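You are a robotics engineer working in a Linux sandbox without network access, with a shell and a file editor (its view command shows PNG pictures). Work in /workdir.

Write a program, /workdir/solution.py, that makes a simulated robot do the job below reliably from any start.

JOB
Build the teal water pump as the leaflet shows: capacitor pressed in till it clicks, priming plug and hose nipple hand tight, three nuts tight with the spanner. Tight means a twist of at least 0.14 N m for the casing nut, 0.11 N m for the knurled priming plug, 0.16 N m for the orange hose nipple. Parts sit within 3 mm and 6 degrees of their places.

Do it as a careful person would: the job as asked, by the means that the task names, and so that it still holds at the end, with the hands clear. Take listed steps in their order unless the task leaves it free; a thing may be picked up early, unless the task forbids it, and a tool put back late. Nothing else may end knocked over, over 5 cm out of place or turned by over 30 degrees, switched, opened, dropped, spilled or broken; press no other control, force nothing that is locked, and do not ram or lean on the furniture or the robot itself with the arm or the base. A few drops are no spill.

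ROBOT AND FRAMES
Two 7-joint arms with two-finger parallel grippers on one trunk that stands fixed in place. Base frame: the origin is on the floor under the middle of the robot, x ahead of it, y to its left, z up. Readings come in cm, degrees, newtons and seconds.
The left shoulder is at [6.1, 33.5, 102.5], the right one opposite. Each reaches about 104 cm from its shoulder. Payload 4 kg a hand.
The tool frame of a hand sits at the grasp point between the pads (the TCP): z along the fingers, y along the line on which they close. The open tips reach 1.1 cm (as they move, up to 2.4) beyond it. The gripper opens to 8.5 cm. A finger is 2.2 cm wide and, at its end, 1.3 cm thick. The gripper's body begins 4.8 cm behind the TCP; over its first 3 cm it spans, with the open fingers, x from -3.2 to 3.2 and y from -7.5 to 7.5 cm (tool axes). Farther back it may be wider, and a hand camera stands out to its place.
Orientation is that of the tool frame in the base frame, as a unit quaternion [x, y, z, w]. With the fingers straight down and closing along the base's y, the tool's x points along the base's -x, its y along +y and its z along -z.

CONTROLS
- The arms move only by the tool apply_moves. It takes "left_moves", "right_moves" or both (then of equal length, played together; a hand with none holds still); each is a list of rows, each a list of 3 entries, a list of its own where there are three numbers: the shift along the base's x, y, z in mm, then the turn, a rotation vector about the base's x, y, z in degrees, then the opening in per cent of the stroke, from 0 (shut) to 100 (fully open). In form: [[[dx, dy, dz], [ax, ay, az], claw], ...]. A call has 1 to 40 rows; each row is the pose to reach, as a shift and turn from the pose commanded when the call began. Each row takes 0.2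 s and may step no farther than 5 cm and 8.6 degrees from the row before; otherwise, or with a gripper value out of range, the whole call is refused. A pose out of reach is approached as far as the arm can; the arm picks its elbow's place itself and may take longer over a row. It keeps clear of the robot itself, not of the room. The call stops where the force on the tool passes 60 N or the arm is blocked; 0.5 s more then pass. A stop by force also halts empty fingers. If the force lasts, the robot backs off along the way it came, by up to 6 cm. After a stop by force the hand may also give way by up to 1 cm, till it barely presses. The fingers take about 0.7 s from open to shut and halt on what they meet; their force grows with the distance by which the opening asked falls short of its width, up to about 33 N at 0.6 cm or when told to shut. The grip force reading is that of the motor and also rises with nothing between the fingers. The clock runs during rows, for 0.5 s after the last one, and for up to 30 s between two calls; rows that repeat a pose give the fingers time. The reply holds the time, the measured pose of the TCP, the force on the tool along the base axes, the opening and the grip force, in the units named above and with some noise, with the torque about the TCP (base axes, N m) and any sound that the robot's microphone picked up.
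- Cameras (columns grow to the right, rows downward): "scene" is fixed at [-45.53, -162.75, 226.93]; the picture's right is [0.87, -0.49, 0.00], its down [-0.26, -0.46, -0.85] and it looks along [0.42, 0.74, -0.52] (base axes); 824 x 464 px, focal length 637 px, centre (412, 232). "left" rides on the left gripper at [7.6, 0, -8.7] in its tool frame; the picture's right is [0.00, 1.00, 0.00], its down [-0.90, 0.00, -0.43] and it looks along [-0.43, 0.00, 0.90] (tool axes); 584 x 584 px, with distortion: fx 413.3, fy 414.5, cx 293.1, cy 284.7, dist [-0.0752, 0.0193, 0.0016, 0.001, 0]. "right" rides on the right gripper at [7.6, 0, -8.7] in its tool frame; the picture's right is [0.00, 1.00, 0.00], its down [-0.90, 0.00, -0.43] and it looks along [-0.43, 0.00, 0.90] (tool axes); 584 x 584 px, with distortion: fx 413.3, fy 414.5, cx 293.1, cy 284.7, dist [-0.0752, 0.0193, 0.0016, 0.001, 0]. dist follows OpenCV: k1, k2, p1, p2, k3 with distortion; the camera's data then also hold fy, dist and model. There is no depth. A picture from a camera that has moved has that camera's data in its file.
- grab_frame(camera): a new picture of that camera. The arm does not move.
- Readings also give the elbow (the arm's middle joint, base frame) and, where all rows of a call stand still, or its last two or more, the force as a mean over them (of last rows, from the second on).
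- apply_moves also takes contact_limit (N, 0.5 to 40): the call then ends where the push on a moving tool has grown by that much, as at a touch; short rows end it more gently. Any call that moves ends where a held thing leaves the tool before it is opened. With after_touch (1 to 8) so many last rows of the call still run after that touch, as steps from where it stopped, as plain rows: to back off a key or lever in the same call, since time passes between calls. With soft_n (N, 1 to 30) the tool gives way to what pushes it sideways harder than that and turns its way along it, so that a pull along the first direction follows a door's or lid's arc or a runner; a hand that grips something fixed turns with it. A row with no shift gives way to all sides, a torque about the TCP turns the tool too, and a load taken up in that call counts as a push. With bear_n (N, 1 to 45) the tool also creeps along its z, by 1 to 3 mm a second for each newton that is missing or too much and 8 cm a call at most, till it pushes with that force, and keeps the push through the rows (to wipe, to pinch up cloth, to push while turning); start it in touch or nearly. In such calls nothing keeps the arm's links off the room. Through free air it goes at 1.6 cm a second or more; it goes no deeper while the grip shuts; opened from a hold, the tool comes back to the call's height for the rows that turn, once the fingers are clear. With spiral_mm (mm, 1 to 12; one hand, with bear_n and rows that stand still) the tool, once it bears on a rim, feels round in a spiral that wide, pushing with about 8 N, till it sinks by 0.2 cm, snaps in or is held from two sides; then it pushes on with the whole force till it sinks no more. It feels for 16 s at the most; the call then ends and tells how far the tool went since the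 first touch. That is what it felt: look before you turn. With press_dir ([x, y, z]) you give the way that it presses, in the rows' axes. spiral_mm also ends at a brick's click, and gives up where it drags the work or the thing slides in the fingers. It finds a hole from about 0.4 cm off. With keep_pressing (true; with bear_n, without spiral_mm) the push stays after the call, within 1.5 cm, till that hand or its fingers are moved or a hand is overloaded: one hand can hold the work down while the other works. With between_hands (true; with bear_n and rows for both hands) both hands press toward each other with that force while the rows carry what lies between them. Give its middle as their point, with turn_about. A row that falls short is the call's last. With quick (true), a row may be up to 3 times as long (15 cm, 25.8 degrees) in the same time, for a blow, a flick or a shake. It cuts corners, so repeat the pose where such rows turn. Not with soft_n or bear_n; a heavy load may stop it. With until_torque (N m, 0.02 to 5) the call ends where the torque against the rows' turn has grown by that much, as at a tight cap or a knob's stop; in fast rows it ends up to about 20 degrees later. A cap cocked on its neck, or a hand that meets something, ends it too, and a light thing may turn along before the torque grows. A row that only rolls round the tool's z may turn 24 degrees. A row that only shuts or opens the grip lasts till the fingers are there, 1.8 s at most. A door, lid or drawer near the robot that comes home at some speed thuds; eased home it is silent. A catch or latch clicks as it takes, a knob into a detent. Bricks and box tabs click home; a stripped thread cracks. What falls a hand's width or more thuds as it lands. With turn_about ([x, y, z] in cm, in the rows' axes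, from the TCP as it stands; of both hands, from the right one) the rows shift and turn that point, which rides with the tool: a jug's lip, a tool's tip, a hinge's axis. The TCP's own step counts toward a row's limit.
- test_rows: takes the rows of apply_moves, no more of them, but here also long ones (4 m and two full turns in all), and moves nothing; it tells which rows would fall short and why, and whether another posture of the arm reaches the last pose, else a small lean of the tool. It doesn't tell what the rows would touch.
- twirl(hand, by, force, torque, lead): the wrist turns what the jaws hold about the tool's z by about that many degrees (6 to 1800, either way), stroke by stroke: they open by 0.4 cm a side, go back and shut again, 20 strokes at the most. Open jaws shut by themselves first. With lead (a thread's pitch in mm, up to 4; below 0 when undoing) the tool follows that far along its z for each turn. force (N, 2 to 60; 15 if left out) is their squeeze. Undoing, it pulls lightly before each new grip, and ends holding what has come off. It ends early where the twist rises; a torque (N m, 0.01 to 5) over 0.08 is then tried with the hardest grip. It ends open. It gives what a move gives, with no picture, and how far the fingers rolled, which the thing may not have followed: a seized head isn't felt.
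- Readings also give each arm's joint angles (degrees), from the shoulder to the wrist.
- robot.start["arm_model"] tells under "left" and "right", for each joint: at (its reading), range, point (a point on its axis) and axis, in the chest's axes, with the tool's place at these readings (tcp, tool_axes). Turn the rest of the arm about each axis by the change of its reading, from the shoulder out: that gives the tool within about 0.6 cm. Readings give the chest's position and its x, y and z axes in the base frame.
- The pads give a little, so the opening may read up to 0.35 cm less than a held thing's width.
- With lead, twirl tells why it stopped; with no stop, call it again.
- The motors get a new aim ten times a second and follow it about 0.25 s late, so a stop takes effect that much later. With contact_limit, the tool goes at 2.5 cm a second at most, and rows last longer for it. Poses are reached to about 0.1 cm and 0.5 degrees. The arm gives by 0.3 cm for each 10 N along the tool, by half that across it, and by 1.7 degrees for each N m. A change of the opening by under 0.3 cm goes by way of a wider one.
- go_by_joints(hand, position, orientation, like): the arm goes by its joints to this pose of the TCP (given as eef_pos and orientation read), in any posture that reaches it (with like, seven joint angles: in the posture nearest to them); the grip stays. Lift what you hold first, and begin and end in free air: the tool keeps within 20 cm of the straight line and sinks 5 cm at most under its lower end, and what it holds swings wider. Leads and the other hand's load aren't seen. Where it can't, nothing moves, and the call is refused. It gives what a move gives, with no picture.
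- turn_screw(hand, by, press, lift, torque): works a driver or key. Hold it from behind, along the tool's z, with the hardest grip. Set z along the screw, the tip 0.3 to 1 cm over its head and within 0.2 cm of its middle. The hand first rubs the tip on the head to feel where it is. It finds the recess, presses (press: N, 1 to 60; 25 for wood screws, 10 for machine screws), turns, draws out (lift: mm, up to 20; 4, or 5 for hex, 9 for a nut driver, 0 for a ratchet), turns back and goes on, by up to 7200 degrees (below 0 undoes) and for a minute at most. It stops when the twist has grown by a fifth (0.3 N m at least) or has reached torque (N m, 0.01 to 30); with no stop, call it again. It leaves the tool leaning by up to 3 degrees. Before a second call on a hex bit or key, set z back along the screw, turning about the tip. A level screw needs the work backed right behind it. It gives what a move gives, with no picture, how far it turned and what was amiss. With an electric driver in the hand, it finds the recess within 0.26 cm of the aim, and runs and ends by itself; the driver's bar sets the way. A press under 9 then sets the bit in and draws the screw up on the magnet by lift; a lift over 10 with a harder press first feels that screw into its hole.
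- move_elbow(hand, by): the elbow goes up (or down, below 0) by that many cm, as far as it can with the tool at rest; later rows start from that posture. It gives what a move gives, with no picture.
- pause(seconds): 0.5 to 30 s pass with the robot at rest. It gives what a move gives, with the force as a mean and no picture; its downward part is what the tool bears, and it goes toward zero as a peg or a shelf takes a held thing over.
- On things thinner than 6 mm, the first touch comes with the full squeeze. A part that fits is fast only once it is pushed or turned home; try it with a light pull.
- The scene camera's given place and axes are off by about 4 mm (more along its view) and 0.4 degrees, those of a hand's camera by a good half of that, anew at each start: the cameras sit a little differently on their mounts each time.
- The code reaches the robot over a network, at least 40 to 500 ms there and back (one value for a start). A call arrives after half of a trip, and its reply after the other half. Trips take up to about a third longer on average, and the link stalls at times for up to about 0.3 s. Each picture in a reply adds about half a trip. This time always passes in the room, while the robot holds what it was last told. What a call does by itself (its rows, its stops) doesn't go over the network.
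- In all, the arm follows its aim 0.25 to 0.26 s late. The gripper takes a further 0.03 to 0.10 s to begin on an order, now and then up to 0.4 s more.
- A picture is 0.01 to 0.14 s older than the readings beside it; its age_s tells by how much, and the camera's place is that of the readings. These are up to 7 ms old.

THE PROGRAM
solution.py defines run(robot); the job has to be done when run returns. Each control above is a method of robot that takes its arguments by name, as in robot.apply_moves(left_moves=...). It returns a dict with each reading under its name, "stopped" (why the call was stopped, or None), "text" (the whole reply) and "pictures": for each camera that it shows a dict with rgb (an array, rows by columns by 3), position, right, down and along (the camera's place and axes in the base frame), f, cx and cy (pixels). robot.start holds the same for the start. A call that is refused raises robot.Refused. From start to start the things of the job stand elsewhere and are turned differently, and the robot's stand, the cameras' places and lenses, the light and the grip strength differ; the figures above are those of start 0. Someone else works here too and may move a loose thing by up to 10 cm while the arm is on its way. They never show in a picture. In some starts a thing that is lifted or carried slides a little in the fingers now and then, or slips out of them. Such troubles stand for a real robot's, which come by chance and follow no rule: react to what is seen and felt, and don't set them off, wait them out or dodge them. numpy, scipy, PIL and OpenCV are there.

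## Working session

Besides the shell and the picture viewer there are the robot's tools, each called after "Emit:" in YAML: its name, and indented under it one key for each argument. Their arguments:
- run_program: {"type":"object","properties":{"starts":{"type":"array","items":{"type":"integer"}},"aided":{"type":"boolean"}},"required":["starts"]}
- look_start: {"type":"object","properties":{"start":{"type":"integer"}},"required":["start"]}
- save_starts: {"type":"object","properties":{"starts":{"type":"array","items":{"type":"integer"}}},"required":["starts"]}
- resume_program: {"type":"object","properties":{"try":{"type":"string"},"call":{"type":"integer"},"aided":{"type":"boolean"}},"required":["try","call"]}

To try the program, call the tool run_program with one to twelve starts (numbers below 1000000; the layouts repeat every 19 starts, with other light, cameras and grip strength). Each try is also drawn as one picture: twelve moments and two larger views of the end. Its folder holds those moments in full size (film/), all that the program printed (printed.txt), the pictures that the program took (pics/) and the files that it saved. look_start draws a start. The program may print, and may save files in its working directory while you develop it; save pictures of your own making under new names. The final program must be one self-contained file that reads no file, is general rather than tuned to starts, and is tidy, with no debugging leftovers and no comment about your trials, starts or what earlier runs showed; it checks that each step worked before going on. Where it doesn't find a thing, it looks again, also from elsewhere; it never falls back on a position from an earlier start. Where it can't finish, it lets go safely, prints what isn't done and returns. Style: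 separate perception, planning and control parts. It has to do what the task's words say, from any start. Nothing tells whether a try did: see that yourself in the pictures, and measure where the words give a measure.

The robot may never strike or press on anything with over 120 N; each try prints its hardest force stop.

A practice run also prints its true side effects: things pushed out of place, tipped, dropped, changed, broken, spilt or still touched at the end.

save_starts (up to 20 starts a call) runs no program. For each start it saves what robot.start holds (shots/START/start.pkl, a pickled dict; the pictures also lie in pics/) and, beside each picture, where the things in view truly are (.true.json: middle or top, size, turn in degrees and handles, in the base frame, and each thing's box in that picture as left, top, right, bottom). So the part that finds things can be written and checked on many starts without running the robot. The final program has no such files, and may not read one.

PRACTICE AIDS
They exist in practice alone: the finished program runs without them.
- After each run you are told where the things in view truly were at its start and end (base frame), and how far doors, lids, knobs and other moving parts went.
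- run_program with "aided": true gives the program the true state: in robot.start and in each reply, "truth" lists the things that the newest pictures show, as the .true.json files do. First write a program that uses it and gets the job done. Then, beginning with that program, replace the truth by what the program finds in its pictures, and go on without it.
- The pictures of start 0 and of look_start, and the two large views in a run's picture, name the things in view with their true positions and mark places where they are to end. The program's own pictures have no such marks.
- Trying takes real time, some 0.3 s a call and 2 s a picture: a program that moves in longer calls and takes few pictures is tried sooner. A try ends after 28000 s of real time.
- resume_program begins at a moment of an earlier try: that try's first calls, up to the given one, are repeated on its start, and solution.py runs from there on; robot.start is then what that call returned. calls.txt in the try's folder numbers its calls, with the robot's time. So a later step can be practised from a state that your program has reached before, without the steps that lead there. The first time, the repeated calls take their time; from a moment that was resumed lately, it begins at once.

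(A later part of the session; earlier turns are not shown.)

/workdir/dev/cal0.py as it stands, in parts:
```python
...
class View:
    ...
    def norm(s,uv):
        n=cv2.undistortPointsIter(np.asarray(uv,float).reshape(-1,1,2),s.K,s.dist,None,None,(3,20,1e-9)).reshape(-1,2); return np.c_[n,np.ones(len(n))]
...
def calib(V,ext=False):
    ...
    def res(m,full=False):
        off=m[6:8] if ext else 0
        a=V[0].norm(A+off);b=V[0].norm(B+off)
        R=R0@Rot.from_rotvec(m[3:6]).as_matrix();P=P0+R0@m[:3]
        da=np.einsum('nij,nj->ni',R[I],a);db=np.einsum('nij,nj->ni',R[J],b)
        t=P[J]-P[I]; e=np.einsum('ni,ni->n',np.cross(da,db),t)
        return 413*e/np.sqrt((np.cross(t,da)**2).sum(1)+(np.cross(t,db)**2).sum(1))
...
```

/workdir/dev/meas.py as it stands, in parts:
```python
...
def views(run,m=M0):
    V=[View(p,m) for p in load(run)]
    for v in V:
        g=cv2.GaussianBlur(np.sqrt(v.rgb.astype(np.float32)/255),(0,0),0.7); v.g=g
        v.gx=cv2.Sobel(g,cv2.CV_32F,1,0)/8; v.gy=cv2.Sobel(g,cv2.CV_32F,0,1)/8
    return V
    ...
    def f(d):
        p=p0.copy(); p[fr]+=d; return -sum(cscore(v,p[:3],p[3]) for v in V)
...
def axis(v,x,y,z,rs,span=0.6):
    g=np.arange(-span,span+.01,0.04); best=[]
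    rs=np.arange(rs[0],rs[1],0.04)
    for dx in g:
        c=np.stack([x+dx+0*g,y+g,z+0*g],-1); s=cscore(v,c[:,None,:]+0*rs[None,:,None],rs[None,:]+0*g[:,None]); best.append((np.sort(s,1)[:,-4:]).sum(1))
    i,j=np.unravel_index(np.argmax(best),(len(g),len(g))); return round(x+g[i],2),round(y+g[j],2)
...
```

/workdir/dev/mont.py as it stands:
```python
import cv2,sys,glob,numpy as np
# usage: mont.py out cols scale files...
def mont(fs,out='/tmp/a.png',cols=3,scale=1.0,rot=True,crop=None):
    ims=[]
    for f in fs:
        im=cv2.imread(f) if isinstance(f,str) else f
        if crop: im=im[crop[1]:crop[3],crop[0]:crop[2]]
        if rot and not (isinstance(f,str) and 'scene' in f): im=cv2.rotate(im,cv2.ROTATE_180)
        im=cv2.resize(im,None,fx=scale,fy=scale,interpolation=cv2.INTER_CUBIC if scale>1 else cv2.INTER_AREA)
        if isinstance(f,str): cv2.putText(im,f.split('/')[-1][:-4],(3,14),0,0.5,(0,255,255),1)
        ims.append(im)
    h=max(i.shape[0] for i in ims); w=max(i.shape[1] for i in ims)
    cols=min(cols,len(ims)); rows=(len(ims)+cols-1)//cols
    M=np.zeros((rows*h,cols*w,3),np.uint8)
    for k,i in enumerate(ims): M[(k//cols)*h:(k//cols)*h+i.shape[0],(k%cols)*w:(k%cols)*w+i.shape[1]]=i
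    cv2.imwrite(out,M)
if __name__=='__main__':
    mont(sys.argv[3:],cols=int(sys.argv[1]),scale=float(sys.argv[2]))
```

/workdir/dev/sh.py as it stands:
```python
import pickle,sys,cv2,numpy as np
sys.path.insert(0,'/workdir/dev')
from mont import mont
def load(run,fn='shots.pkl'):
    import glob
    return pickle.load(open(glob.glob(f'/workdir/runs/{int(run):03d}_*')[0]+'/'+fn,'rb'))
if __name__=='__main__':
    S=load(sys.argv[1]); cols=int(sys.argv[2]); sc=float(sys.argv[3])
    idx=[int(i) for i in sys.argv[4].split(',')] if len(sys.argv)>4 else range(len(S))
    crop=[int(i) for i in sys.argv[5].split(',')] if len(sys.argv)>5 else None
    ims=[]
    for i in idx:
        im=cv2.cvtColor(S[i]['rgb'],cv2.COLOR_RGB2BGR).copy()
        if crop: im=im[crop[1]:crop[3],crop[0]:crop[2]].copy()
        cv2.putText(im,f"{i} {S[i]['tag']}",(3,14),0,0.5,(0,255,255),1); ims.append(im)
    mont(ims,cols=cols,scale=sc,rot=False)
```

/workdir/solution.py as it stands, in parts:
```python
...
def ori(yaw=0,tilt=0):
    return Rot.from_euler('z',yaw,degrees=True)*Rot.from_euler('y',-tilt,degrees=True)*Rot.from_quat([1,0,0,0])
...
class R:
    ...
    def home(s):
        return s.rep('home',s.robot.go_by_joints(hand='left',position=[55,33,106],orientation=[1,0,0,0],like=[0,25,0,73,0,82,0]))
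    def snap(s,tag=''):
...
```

View /tmp/a.png

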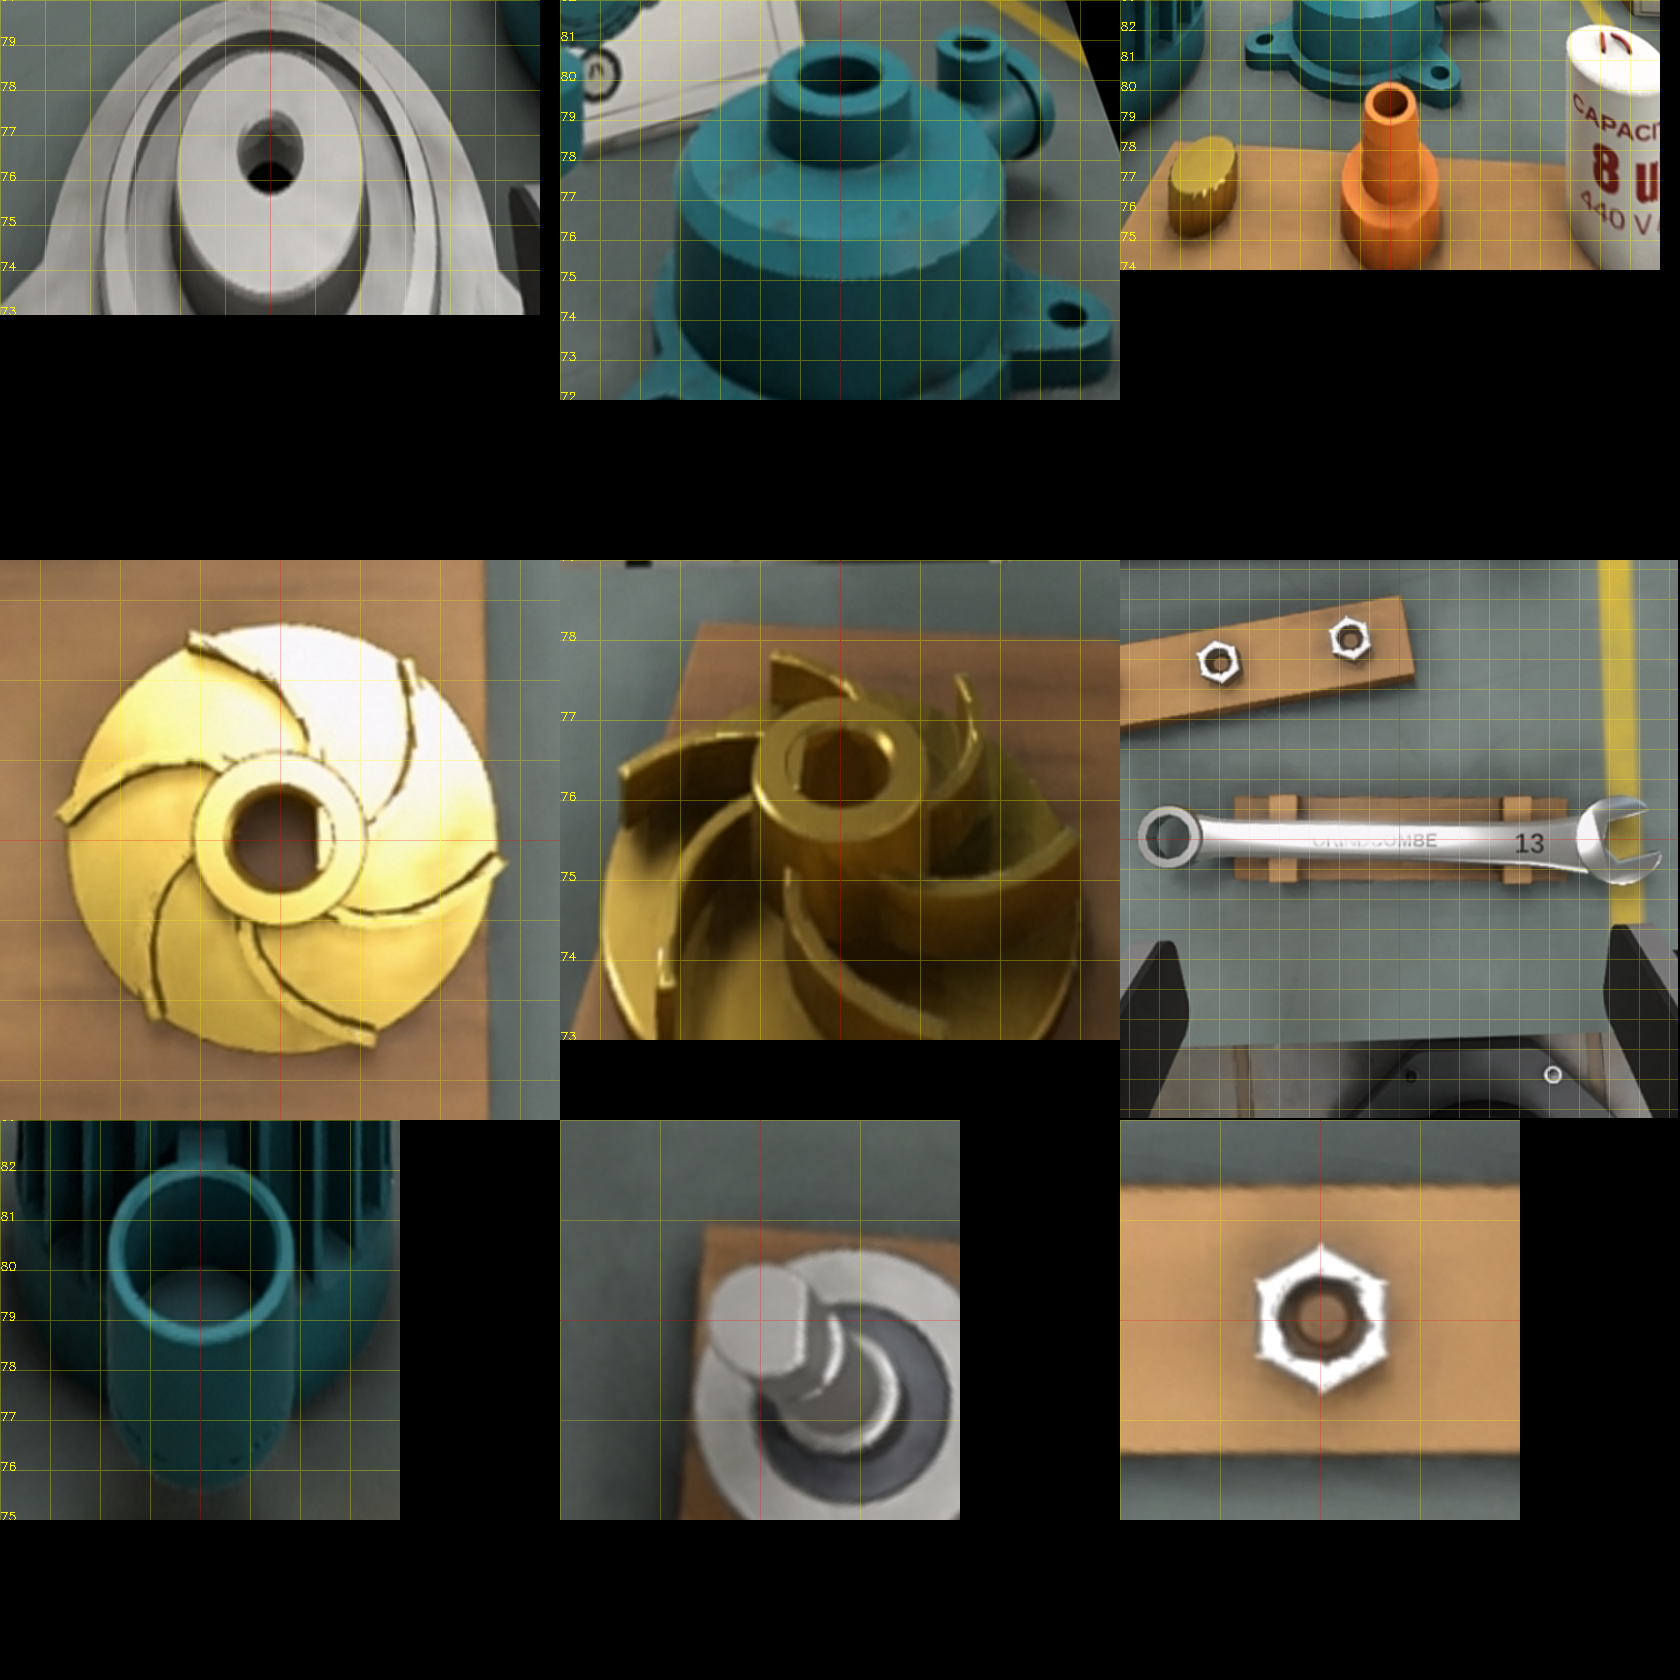

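```bash
mkdir -p /workdir/dev/src; cd /workdir
cat > dev/src/10_head.py <<'E'
"""Builds the teal water pump of the leaflet with the left arm.

Lengths are in cm and angles in degrees.  A pose is a 4 x 4 matrix in the base frame.
"""
import itertools
from dataclasses import dataclass, field

import cv2
import numpy as np
from scipy.ndimage import maximum_filter
from scipy.optimize import least_squares
from scipy.spatial.transform import Rotation

UP = np.array([0.0, 0.0, 1.0])


class Failed(Exception):
    """A step of the job did not work."""


# ======================================================================================
# Geometry
# ======================================================================================

def unit(v):
    return np.asarray(v, float) / np.linalg.norm(v, axis=-1, keepdims=True)


def wrap(angle, period=360.0):
    return (angle + period / 2) % period - period / 2


def polar(radius, angle, z=0.0):
    return np.array([radius * np.cos(np.radians(angle)), radius * np.sin(np.radians(angle)), z])


def bearing_of(v):
    return float(np.degrees(np.arctan2(v[1], v[0])))


def turn(axis, angle):
    return Rotation.from_rotvec(unit(axis) * angle, degrees=True).as_matrix()


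def frame(position=(0, 0, 0), rotation=None):
    pose = np.eye(4)
    pose[:3, 3] = position
    if rotation is not None:
        pose[:3, :3] = rotation
    return pose


def upright(position, yaw=0.0):
    return frame(position, turn(UP, yaw))


def inverse(pose):
    return frame(-pose[:3, :3].T @ pose[:3, 3], pose[:3, :3].T)


def place(pose, points):
    return np.asarray(points, float) @ pose[:3, :3].T + pose[:3, 3]


def shifted(pose, shift):
    return frame(pose[:3, 3] + shift, pose[:3, :3])


def raised(pose, height):
    return shifted(pose, UP * height)


def turned(pose, angle, centre, axis=UP):
    rotation = turn(axis, angle)
    return frame(centre + rotation @ (pose[:3, 3] - centre), rotation @ pose[:3, :3])


def yaw_of(pose):
    return bearing_of(pose[:3, 0])


def lean_of(pose):
    return float(np.degrees(np.arccos(np.clip(pose[2, 2], -1, 1))))


def turn_between(start, end):
    return Rotation.from_matrix(end[:3, :3] @ start[:3, :3].T).as_rotvec(degrees=True)


def gap(a, b):
    """Level distance between two poses."""
    return float(np.linalg.norm(a[:2, 3] - b[:2, 3]))


def hand_axes(yaw, tilt=0.0):
    """Fingers down, leaning by tilt toward yaw, the camera on the side they lean to."""
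    return turn(UP, yaw) @ turn([0, 1, 0], -tilt) @ np.diag([1.0, -1.0, -1.0])


def tip_reach(width):
    """How far the finger tips stand beyond the tool point at an opening."""
    return float(np.sqrt(5.75 ** 2 - (width / 2 - 0.55) ** 2) - 3.3)


E
cat > dev/src/20_parts.py <<'E'
# ======================================================================================
# The parts: each in its own frame, z up from its foot
# ======================================================================================

STUD_CIRCLE = 5.6
STUD_ANGLES = (0.0, 120.0, -120.0)
STUD_TOP = 14.88
CUP = np.array([-7.63, 0.0, 6.55])
PLUG_PORT = polar(5.6, -60.0, 4.97)
NIPPLE_PORT = np.array([0.0, 0.0, 6.15])


@dataclass
class Outline:
    """Edges of a part as points with their directions; rods add view-dependent sides."""
    points: np.ndarray = field(default_factory=lambda: np.zeros((0, 3)))
    tangents: np.ndarray = field(default_factory=lambda: np.zeros((0, 3)))
    rods: tuple = ()

    def __add__(self, other):
        return Outline(np.vstack([self.points, other.points]),
                       np.vstack([self.tangents, other.tangents]), self.rods + other.rods)

    def moved(self, pose):
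        rods = tuple((place(pose, a), place(pose, b), r) for a, b, r in self.rods)
        return Outline(place(pose, self.points), self.tangents @ pose[:3, :3].T, rods)

    def seen_from(self, eye):
        points, tangents = [self.points], [self.tangents]
        for a, b, radius in self.rods:
            side = radius * unit(np.cross(b - a, eye - a))
            for sign in (-1, 1):
                line = path([a + sign * side, b + sign * side])
                points.append(line.points)
                tangents.append(line.tangents)
        return np.vstack(points), np.vstack(tangents)


def ring(radius, z, centre=(0, 0, 0), arc=(0.0, 360.0)):
    count = max(4, int((18 + 9 * radius) * (arc[1] - arc[0]) / 360))
    angles = arc[0] + (np.arange(count) + 0.5) / count * (arc[1] - arc[0])
    return Outline(np.array([polar(radius, a, z) + [centre[0], centre[1], 0] for a in angles]),
                   np.array([polar(1, a + 90) for a in angles]))


def path(corners, step=0.25):
    outline = Outline()
    for a, b in zip(np.array(corners[:-1], float), np.array(corners[1:], float)):
        count = max(3, int(np.linalg.norm(b - a) / step))
        along = (np.arange(count)[:, None] + 0.5) / count
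        outline += Outline(a + along * (b - a), np.tile(unit(b - a), (count, 1)))
    return outline


def rod(radius, low, high, centre=(0, 0, 0)):
    return Outline(rods=((np.array([centre[0], centre[1], low]),
                          np.array([centre[0], centre[1], high]), radius),))


def hexagon(across_flats, z):
    """A hexagon with a corner on the x axis."""
    return path([polar(across_flats / np.sqrt(3), 60 * k, z) for k in range(7)], 0.15)


def threefold(outline):
    return sum((outline.moved(upright((0, 0, 0), a)) for a in STUD_ANGLES), Outline())


def ear(z):
    centre = (STUD_CIRCLE, 0, 0)
    return ring(0.467, z, centre) + ring(0.98, z, centre, (-80, 80))


def flatted(radius, flat, z):
    """A circle with a flat that faces -y."""
    half = np.degrees(np.arccos(flat / radius))
    return (ring(radius, z, arc=(half - 90, 270 - half))
            + path([polar(radius, -90 - half, z), polar(radius, half - 90, z)], 0.08))


@dataclass
class Part:
    name: str
    outline: Outline
    circles: tuple          # (radius, z) of the edges round its axis that give it away
    radius: float
    height: float
    rest: float             # how high its foot stands over the bench when laid out
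    period: float = 0.0     # the turn after which it looks the same; 0 for a round part
    colour: str = "grey"
    spots: tuple = ()       # (radius, z) of the faces that show that colour


STUDS = threefold(ring(0.3, STUD_TOP, (STUD_CIRCLE, 0, 0)) + rod(0.4, 13.6, 14.7, (STUD_CIRCLE, 0, 0)))
CUP_RIM = ring(1.55, 6.5, CUP) + ring(1.83, 6.57, CUP)
HOUSING_RIM = (ring(4.34, 11.08) + ring(4.67, 11.12)
               + threefold(ring(0.92, 11.13, (STUD_CIRCLE, 0, 0), (-120, 120))))
SHAFT_END = flatted(0.57, 0.43, 13.4)
SPANNER_SHANK = sum((path([(1.4, s * 0.66, 0.55), (4.0, s * 0.55, 0.55), (10.5, s * 0.62, 0.55),
                           (13.4, s * 0.82, 0.55)], 0.4) for s in (-1, 1)), Outline())

HOUSING = Part("housing", HOUSING_RIM + ring(2.24, 9.6) + CUP_RIM + STUDS,
               ((4.34, 11.08), (4.67, 11.12), (2.24, 9.6)), 5.6, STUD_TOP, 0.0, 360)
CAPACITOR = Part("capacitor", ring(1.5, 5.7) + rod(1.5, 2.8, 5.5), ((1.5, 5.7),), 1.5, 5.8, 1.8,
                 0, "white", ((1.2, 5.7),))
ROTOR = Part("rotor", ring(1.35, 6.85) + ring(2.1, 6.8) + SHAFT_END + rod(0.6, 8.4, 11.3)
             + rod(2.2, 2.0, 6.4), ((1.35, 6.85), (2.1, 6.8), (0.57, 13.4)), 2.2, 13.4, 1.6, 360,
             "grey", ((1.7, 6.85),))
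BEARING = Part("bearing", ring(0.6, 0.93) + ring(0.86, 0.93) + ring(1.36, 0.9) + ring(1.57, 0.9),
               ((0.6, 0.93), (0.86, 0.93), (1.36, 0.9), (1.57, 0.9)), 1.6, 1.0, 1.0, 0,
               "grey", ((1.1, 0.9),))
SHIELD = Part("end shield", ring(0.72, 2.63) + ring(2.04, 2.6) + ring(3.12, 2.06) + ring(3.5, 2.05)
              + threefold(ear(1.59) + ring(4.7, 1.6, arc=(18, 102))),
              ((0.72, 2.63), (2.04, 2.6), (3.12, 2.06), (4.7, 1.6)), 4.7, 2.6, 0.0, 120,
              "grey", ((1.4, 2.6), (4.1, 1.6)))
GASKET = Part("gasket", ring(3.66, 0.2) + ring(4.49, 0.2), ((3.66, 0.2), (4.49, 0.2)), 4.5, 0.2,
              2.0, 0, "red", ((4.07, 0.2),))
SEAL = Part("shaft seal", ring(0.615, 1.39) + ring(1.2, 1.4), ((0.615, 1.39), (1.2, 1.4)), 1.2, 1.4,
            1.0, 0, "black", ((0.9, 1.4),))
IMPELLER = Part("impeller", ring(0.7, 1.52) + ring(1.06, 1.42) + ring(2.88, 0.18),
                ((0.7, 1.52), (1.06, 1.42), (2.88, 0.18)), 2.9, 1.5, 1.0, 0, "brass", ((2.0, 0.4),))
CASING = Part("casing", ring(1.04, 6.12) + ring(1.76, 6.1) + ring(3.7, 4.38) + ring(4.1, 3.81)
              + threefold(ear(1.0)) + ring(0.525, 4.95, PLUG_PORT) + ring(0.92, 4.93, PLUG_PORT),
              ((1.04, 6.12), (1.76, 6.1), (4.1, 3.81)), 4.6, 6.2, 0.0, 360, "teal", ((2.8, 4.4),))
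NUT = Part("nut", ring(0.4, 0.64) + hexagon(1.3, 0.58), ((0.4, 0.64), (0.68, 0.58)), 0.75, 0.65, 1.2,
           60, "grey", ((0.53, 0.64),))
PLUG = Part("priming plug", ring(1.0, 2.18) + rod(1.1, 1.0, 2.0), ((1.04, 2.18),), 1.1, 2.2, 1.0, 0,
            "brass", ((0.3, 2.2), (0.7, 2.2)))
NIPPLE = Part("hose nipple", ring(0.575, 4.71) + ring(0.82, 4.71) + ring(1.6, 2.28),
              ((0.575, 4.71), (0.82, 4.71), (1.6, 2.28)), 1.65, 4.7, 0.9, 0, "red", ((1.3, 2.3),))
SPANNER = Part("spanner", ring(1.04, 0.8) + hexagon(1.36, 0.8) + SPANNER_SHANK
               + ring(1.46, 0.6, (15.05, -0.1, 0), (80, 150)) + ring(1.46, 0.6, (15.05, -0.1, 0), (215, 300)),
               ((1.04, 0.8), (0.72, 0.8)), 1.05, 0.9, 1.3, 360, "grey", ((0.88, 0.8),))


E
cat > dev/src/30_percept.py <<'E'
# ======================================================================================
# Perception
# ======================================================================================

def edge_field(image):
    """Edges as ridges of height about 1, their direction doubled so that polarity drops out."""
    smooth = cv2.GaussianBlur(image, (0, 0), 0.7)
    gx, gy = (cv2.Sobel(smooth, cv2.CV_32F, *order, scale=1 / 8) for order in ((1, 0), (0, 1)))
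    xx, yy, xy = (gx * gx).sum(2), (gy * gy).sum(2), (gx * gy).sum(2)
    peak = cv2.GaussianBlur(cv2.dilate(xx + yy, np.ones((3, 3))), (0, 0), 1.0)
    return np.dstack([xx - yy, 2 * xy]) / (peak + 30.0)[..., None]


def sample(image, pixels):
    grid = np.clip(pixels, -9, 9999).astype(np.float32).reshape(-1, pixels.shape[-2], 2)
    return cv2.remap(image, grid, None, cv2.INTER_LINEAR).reshape(*pixels.shape[:-1], -1)


class View:
    """A picture of the hand camera with the camera's place."""

    def __init__(self, picture, tool, width, mount):
        self.rgb = picture["rgb"]
        self.matrix = np.array([[picture["f"], 0, picture["cx"]],
                                [0, picture.get("fy", picture["f"]), picture["cy"]], [0, 0, 1.0]])
        self.dist = np.array(picture.get("dist", np.zeros(5)), float)
        axes = np.array([picture["right"], picture["down"], picture["along"]]).T
        self.given = frame(picture["position"], Rotation.from_matrix(axes).as_matrix())
        self.tool, self.width = tool, width
        self.correct(mount)
        self.fields = {}

    def correct(self, mount):
        self.pose = self.given @ mount
        self.eye = self.pose[:3, 3]
        self.clear = self.clear_of_fingers()

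    def clear_of_fingers(self):
        mask = np.ones(self.rgb.shape[:2], np.float32)
        half, tip = self.width / 2, tip_reach(self.width)
        for side in (-1, 1):
            for box in (((-1.15, 1.15), (half - 0.05, half + 1.4), (tip - 4.0, tip + 0.05)),
                        ((-1.5, 1.5), (half + 0.4, half + 2.6), (tip - 5.6, tip - 3.2)),
                        ((-2.0, 2.0), (1.6, half + 2.6), (-6.3, tip - 5.2))):
                corners = np.array(list(itertools.product(*box))) * [1, side, 1]
                pixels = self.project(place(self.tool, corners))
                cv2.fillConvexPoly(mask, cv2.convexHull(pixels.round().astype(np.int32)), 0)
        mask[-42:] = 0
        return mask

    def project(self, points):
        local = (points - self.eye) @ self.pose[:3, :3]
        depth = np.maximum(local[..., 2], 0.5)
        x, y = np.clip(local[..., 0] / depth, -1.5, 1.5), np.clip(local[..., 1] / depth, -1.5, 1.5)
        k1, k2, p1, p2, k3 = self.dist
        r2 = x * x + y * y
        gain = 1 + r2 * (k1 + r2 * (k2 + r2 * k3))
        u = x * gain + 2 * p1 * x * y + p2 * (r2 + 2 * x * x)
        v = y * gain + p1 * (r2 + 2 * y * y) + 2 * p2 * x * y
        return np.stack([u * self.matrix[0, 0] + self.matrix[0, 2],
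                         v * self.matrix[1, 1] + self.matrix[1, 2]], -1)

    def rays(self, pixels):
        """Directions of pixels in the camera's axes."""
        flat = cv2.undistortPoints(np.reshape(pixels, (-1, 1, 2)).astype(float), self.matrix, self.dist)
        return np.c_[flat[:, 0], np.ones(len(flat))]

    def pixels_per_cm(self, point):
        return self.matrix[0, 0] / np.linalg.norm(point - self.eye)

    def edges(self, blur=0):
        """The edge field, blurred by so many pixels, and the finger mask as a third layer."""
        if blur not in self.fields:
            if blur:
                edges = cv2.GaussianBlur(self.edges()[..., :2], (0, 0), blur) * np.hypot(1, blur * 0.8)
            else:
                edges = edge_field(self.rgb.astype(np.float32)) * self.clear[..., None]
            self.fields[blur] = np.dstack([edges, self.clear]).astype(np.float32)
        return self.fields[blur]

    def plan(self, xs, ys, z):
        """The picture as seen on a level plane, with its mask; rows go with x, columns with y."""
        grid = np.stack(np.broadcast_arrays(xs[:, None], ys[None, :], z), -1)
        pixels = self.project(grid)
        return sample(self.rgb, pixels).astype(np.float32), sample(self.clear, pixels)[..., 0]


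def calibrate(views):
    """The camera's true place on its mount, from features that several views share."""
    sift = cv2.SIFT_create(contrastThreshold=0.015, enable_precise_upscale=True)
    features = []
    for view in views:
        grey = cv2.cvtColor(view.rgb, cv2.COLOR_RGB2GRAY)
        mask = cv2.erode(view.clear, np.ones((15, 15))).astype(np.uint8)
        points, descriptors = sift.detectAndCompute(grey, mask)
        features.append((view.rays([p.pt for p in points]), descriptors))
    pairs = []
    for (i, (rays_i, desc_i)), (j, (rays_j, desc_j)) in itertools.combinations(enumerate(features), 2):
        for best, second in cv2.BFMatcher().knnMatch(desc_i, desc_j, k=2):
            if best.distance < 0.75 * second.distance:
                pairs.append((i, j, rays_i[best.queryIdx], rays_j[best.trainIdx]))
    if len(pairs) < 100:
        raise Failed("too few features to calibrate the hand camera")
    first, second, rays_a, rays_b = (np.array(column) for column in zip(*pairs))
    given = np.array([view.given for view in views])

    def mount_of(x):
        return frame(x[:3], Rotation.from_rotvec(x[3:], degrees=True).as_matrix())

    def misses(x):
        poses = given @ mount_of(x)
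        a = np.einsum("nij,nj->ni", poses[first, :3, :3], rays_a)
        b = np.einsum("nij,nj->ni", poses[second, :3, :3], rays_b)
        base = poses[second, :3, 3] - poses[first, :3, 3]
        spread = np.sqrt((np.cross(base, a) ** 2).sum(1) + (np.cross(base, b) ** 2).sum(1))
        return np.r_[views[0].matrix[0, 0] * (np.cross(a, b) * base).sum(1) / spread, x]

    x = np.zeros(6)
    for scale in (3.0, 1.0, 0.4):
        x = least_squares(misses, x, loss="cauchy", f_scale=scale).x
    return mount_of(x)


def agreement(views, outline, poses, blur=0.0):
    """How well the outline lies on the pictures' edges at each pose: about 0 to 1."""
    poses = np.reshape(poses, (-1, 4, 4))
    total, weight = np.zeros(len(poses)), np.zeros(len(poses))
    for view in views:
        points, tangents = outline.seen_from(place(inverse(poses[0]), view.eye))
        axes = poses[:, :3, :3].transpose(0, 2, 1)
        world = points @ axes + poses[:, None, :3, 3]
        pixels = view.project(world)
        along = view.project(world + 0.01 * tangents @ axes) - pixels
        u, v = along[..., 0], along[..., 1]
        level = min(6, int(round(blur * view.pixels_per_cm(poses[0, :3, 3]))))
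        found = sample(view.edges(level), pixels)
        match = (found[..., 0] * (v * v - u * u) - found[..., 1] * 2 * u * v) / (u * u + v * v + 1e-12)
        total += match.mean(1)
        weight += found[..., 2].mean(1)
    return total / np.maximum(weight, 0.6)


def refine(views, outline, pose, spread, pull=0.0):
    """Fits an outline near a pose.

    spread: how far it may be off along and about the base axes, six numbers.
    pull: how strongly the fit is drawn back to the given pose.
    """
    rng = np.random.default_rng(0)
    spread = np.array(spread, float)
    centre = place(pose, outline.seen_from(UP + 1)[0].mean(0))
    free = spread > 0
    mean, scatter = np.zeros(free.sum()), np.eye(free.sum()) * 0.5
    count = 40 * free.sum()

    def poses_of(steps):
        full = np.zeros((len(steps), 6))
        full[:, free] = steps * spread[free]
        rotations = Rotation.from_rotvec(full[:, 3:], degrees=True).as_matrix()
        poses = np.tile(np.eye(4), (len(steps), 1, 1))
        poses[:, :3, :3] = rotations @ pose[:3, :3]
        poses[:, :3, 3] = centre + rotations @ (pose[:3, 3] - centre) + full[:, :3]
        return poses

    for blur in (0.3, 0.2, 0.12, 0.06, 0.04, 0.0, 0.0, 0.0, 0.0, 0.0):
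        steps = mean + rng.standard_normal((count, len(mean))) @ scatter.T
        steps[0] = mean
        scores = agreement(views, outline, poses_of(steps), blur * min(0.6, spread[:3].max()))
        scores -= pull * (steps ** 2).sum(1)
        elite = steps[np.argsort(-scores)[:count // 8]]
        mean = elite.mean(0)
        scatter = np.linalg.cholesky(0.85 * np.atleast_2d(np.cov(elite.T)) + 0.15 * scatter @ scatter.T)
    best = poses_of(mean[None])[0]
    return best, float(agreement(views, outline, best)[0])


def best_yaw(views, outline, pose, period, blur=0.1):
    options = [turned(pose, a, pose[:3, 3], pose[:3, 2]) for a in np.arange(-period / 2, period / 2, 1.0)]
    return options[int(np.argmax(agreement(views, Outline(outline.points, outline.tangents), options, blur)))]


def colour_share(views, part, pose):
    """The share of the part's faces that show its colour; glare counts as half."""
    if not part.spots:
        return 1.0
    points = place(pose, np.vstack([ring(r, z).points for r, z in part.spots]))
    shares = []
    for view in views:
        pixels = view.project(points)
        seen = sample(view.clear, pixels)[:, 0] > 0.9
        if seen.sum() < 5:
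            continue
        r, g, b = sample(view.rgb, pixels)[seen].astype(float).T + 1
        level = np.median(view.rgb[:340:8, ::8])
        neutral = (r < 1.35 * b) & (g < 1.35 * r)
        tests = {"grey": neutral, "white": neutral & (g > 1.2 * level),
                 "black": (r < 1.5 * b) & (g < 1.4 * r) & (g < 1.1 * level),
                 "red": r > 1.3 * g, "teal": g > 1.3 * r, "brass": (g > 1.25 * b) & (r < 1.3 * g)}
        shares.append(np.maximum(tests[part.colour], 0.5 * (g > 235)).mean())
    return float(np.mean(shares)) if shares else 0.0


def circle_peaks(views, part, foot, area, count):
    """Places in an area (x from, x to, y from, y to) where the part's circles show."""
    step = 0.1 if part.radius < 2.5 else 0.15
    pad = max(r for r, _ in part.circles) + 0.5
    xs, ys = (np.arange(low - pad, high + pad, step) for low, high in (area[:2], area[2:]))
    total, weight = np.zeros((2, len(xs), len(ys)), np.float32)
    for view in views:
        plans = {}
        for radius, z in part.circles:
            key = round(z / 0.3)
            if key not in plans:
                image, clear = view.plan(xs, ys, foot + z)
                clear = cv2.erode(clear, np.ones((5, 5)))
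                plans[key] = edge_field(image) * clear[..., None], clear
            edges, clear = plans[key]
            half = int(radius / step) + 4
            row, column = np.mgrid[-half:half + 1, -half:half + 1] * step
            band = np.exp(-0.5 * ((np.hypot(row, column) - radius) / (0.7 * step)) ** 2)
            band /= band.sum()
            angle = 2 * np.arctan2(row, column)
            total += cv2.filter2D(edges[..., 0], -1, band * np.cos(angle))
            total += cv2.filter2D(edges[..., 1], -1, band * np.sin(angle))
            weight += cv2.filter2D(clear, -1, band)
    score = total / (weight + 0.5 * len(part.circles))
    inside = (((xs >= area[0]) & (xs <= area[1]))[:, None] & (ys >= area[2]) & (ys <= area[3]))
    peaks = np.argwhere((score == maximum_filter(score, 7)) & inside)
    peaks = peaks[np.argsort(-score[tuple(peaks.T)])[:count]]
    return [np.array([xs[i], ys[j], foot]) for i, j in peaks]


def showing(views, point, count):
    """The views that show a point best."""
    seen = [view for view in views if sample(view.clear, view.project(point[None]))[0, 0] > 0.5]
    return sorted(seen, key=lambda view: -unit(view.eye - point)[2] * view.pixels_per_cm(point))[:count]


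def detect(views, part, foot, area, taken=(), count=6, rise=0.0):
    """Upright poses of a part in an area with their scores, the best first.

    taken: (pose, radius) of places that belong to other things.
    rise: how far the height of its foot is in doubt.
    """
    found = []
    spots = [spot for spot in circle_peaks(views, part, foot, area, 8 * count)
             if all(gap(frame(spot), pose) > radius for pose, radius in taken)
             and colour_share(views, part, frame(spot)) > 0.3]
    for spot in spots[:count]:
        near = showing(views, spot + UP * part.circles[0][1], 4)
        if not near:
            continue
        pose = frame(spot)
        if part.period:
            pose = best_yaw(near, part.outline, pose, part.period)
        spin = min(10.0, 12.0 / part.radius) if part.period else 0.0
        pose, score = refine(near, part.outline, pose, (0.2, 0.2, rise, 0, 0, spin))
        if all(gap(pose, other) > part.radius for other, _ in found):
            found.append((pose, score * min(1.0, 0.4 + colour_share(near, part, pose))))
    return sorted(found, key=lambda item: -item[1])


E
cat > dev/pt.py <<'E'
# load the program's modules for offline use
import glob,sys,pickle,time
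sys.path.insert(0,'/workdir/dev')
from mont import mont
from sh import load
exec(''.join(open(f).read() for f in sorted(glob.glob('/workdir/dev/src/*.py'))))
def mkview(p,mount=np.eye(4)): 
    v=View(p,frame(p['tcp'],Rotation.from_quat(p['quat']).as_matrix()),p['width'],mount); v.tag=p.get('tag'); v.truth=p.get('truth'); return v
def overlay(v,items,scale=2,crop=None,mask=False):
    im=cv2.cvtColor(v.rgb,cv2.COLOR_RGB2BGR).copy()
    if mask: im[cv2.morphologyEx(v.clear,cv2.MORPH_GRADIENT,np.ones((2,2)))>0]=(255,0,255)
    im=cv2.resize(im,None,fx=scale,fy=scale,interpolation=cv2.INTER_CUBIC); allp=[]
    for o,pose in items:
        P,_=o.seen_from(place(inverse(pose),v.eye)); uv=(v.project(place(pose,P))+.5)*scale-.5; allp.append(uv)
        for u in uv: cv2.circle(im,tuple(np.round(u*4).astype(int)),4,(0,255,0),-1,cv2.LINE_AA,2)
    if crop:
        c=(np.vstack(allp).min(0)+np.vstack(allp).max(0))/2; im=cv2.getRectSubPix(im,(crop,crop),(float(int(c[0])),float(int(c[1]))))
    return im
def fmt(p): return f"({p[0,3]:.2f},{p[1,3]:.2f},{p[2,3]:.2f}) yaw {yaw_of(p):.1f} lean {lean_of(p):.1f}"
E
cat > /tmp/c.py <<'E'
exec(open('/workdir/dev/pt.py').read())
S=load(5); V=[mkview(p) for p in S]
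W=V[:8]+[V[9]]
t=time.time(); m=calibrate(W); print(m[:3,3],turn_between(np.eye(4),m),time.time()-t)
for v in V: v.correct(m)
items=[]
for part in (HOUSING,CASING,SHIELD,GASKET,IMPELLER,ROTOR,SPANNER,BEARING,NIPPLE,CAPACITOR,SEAL,PLUG,NUT):
    t=time.time(); f=detect([V[0],V[6],V[7],V[1]],part,74+part.rest,(46,90,-3,61),rise=0.3)
    print(part.name,round(time.time()-t,1),' | '.join(fmt(p)[:-9]+f' s{s:.2f}' for p,s in f[:4 if part is NUT else 2]))
    items+=[(part.outline,p) for p,s in f[:3 if part is NUT else 1]]
mont([overlay(V[6],items,1.5,mask=True),overlay(V[7],items,1.5)],rot=False)
E
python3 /tmp/c.py
```

```text
[0.40711643 0.07846396 0.01110569] [-0.17642727 -0.01928036  0.09089075] 2.610064744949341
housing 3.3 (76.06,29.87,73.98) yaw 0.4 s0.66 | (87.61,33.90,73.61) yaw 5.7 s0.14
casing 2.5 (79.57,15.74,74.01) yaw -10.7 s0.72 | (68.54,29.73,74.12) yaw -113.2 s0.06
end shield 3.4 (73.07,43.68,73.93) yaw 2.8 s0.77
gasket 1.1 (58.28,52.11,75.89) yaw 0.0 s0.79 | (80.60,59.27,75.57) yaw 0.0 s0.14
impeller 1.2 (56.10,30.02,74.93) yaw 0.0 s0.51 | (68.56,20.01,74.85) yaw 0.0 s0.23
rotor 2.8 (80.27,56.52,75.34) yaw -1.3 s0.62 | (68.22,6.69,76.24) yaw -46.0 s0.22
spanner 2.2 (55.62,16.96,75.41) yaw -92.9 s0.63 | (57.58,43.08,75.14) yaw 139.9 s0.31
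bearing 2.0 (57.40,42.95,74.96) yaw 0.0 s0.66 | (56.75,37.00,74.98) yaw 0.0 s0.33
hose nipple 2.2 (68.48,13.49,74.93) yaw 0.0 s0.66 | (58.92,43.27,75.17) yaw 0.0 s0.18
capacitor 1.0 (68.49,6.18,75.75) yaw 0.0 s0.88 | (86.84,50.76,76.43) yaw 0.0 s0.26
shaft seal 1.2 (56.80,36.96,74.89) yaw 0.0 s0.65 | (57.46,42.92,74.60) yaw 0.0 s0.49
priming plug 1.1 (68.49,19.88,74.97) yaw 0.0 s0.75 | (56.23,29.99,74.98) yaw 0.0 s0.39
nut 1.3 (60.88,19.73,75.24) yaw 8.1 s0.68 | (61.51,15.28,75.27) yaw 7.6 s0.68 | (62.13,10.83,75.26) yaw 8.4 s0.63 | (73.07,43.70,75.82) yaw -20.4 s0.39
```

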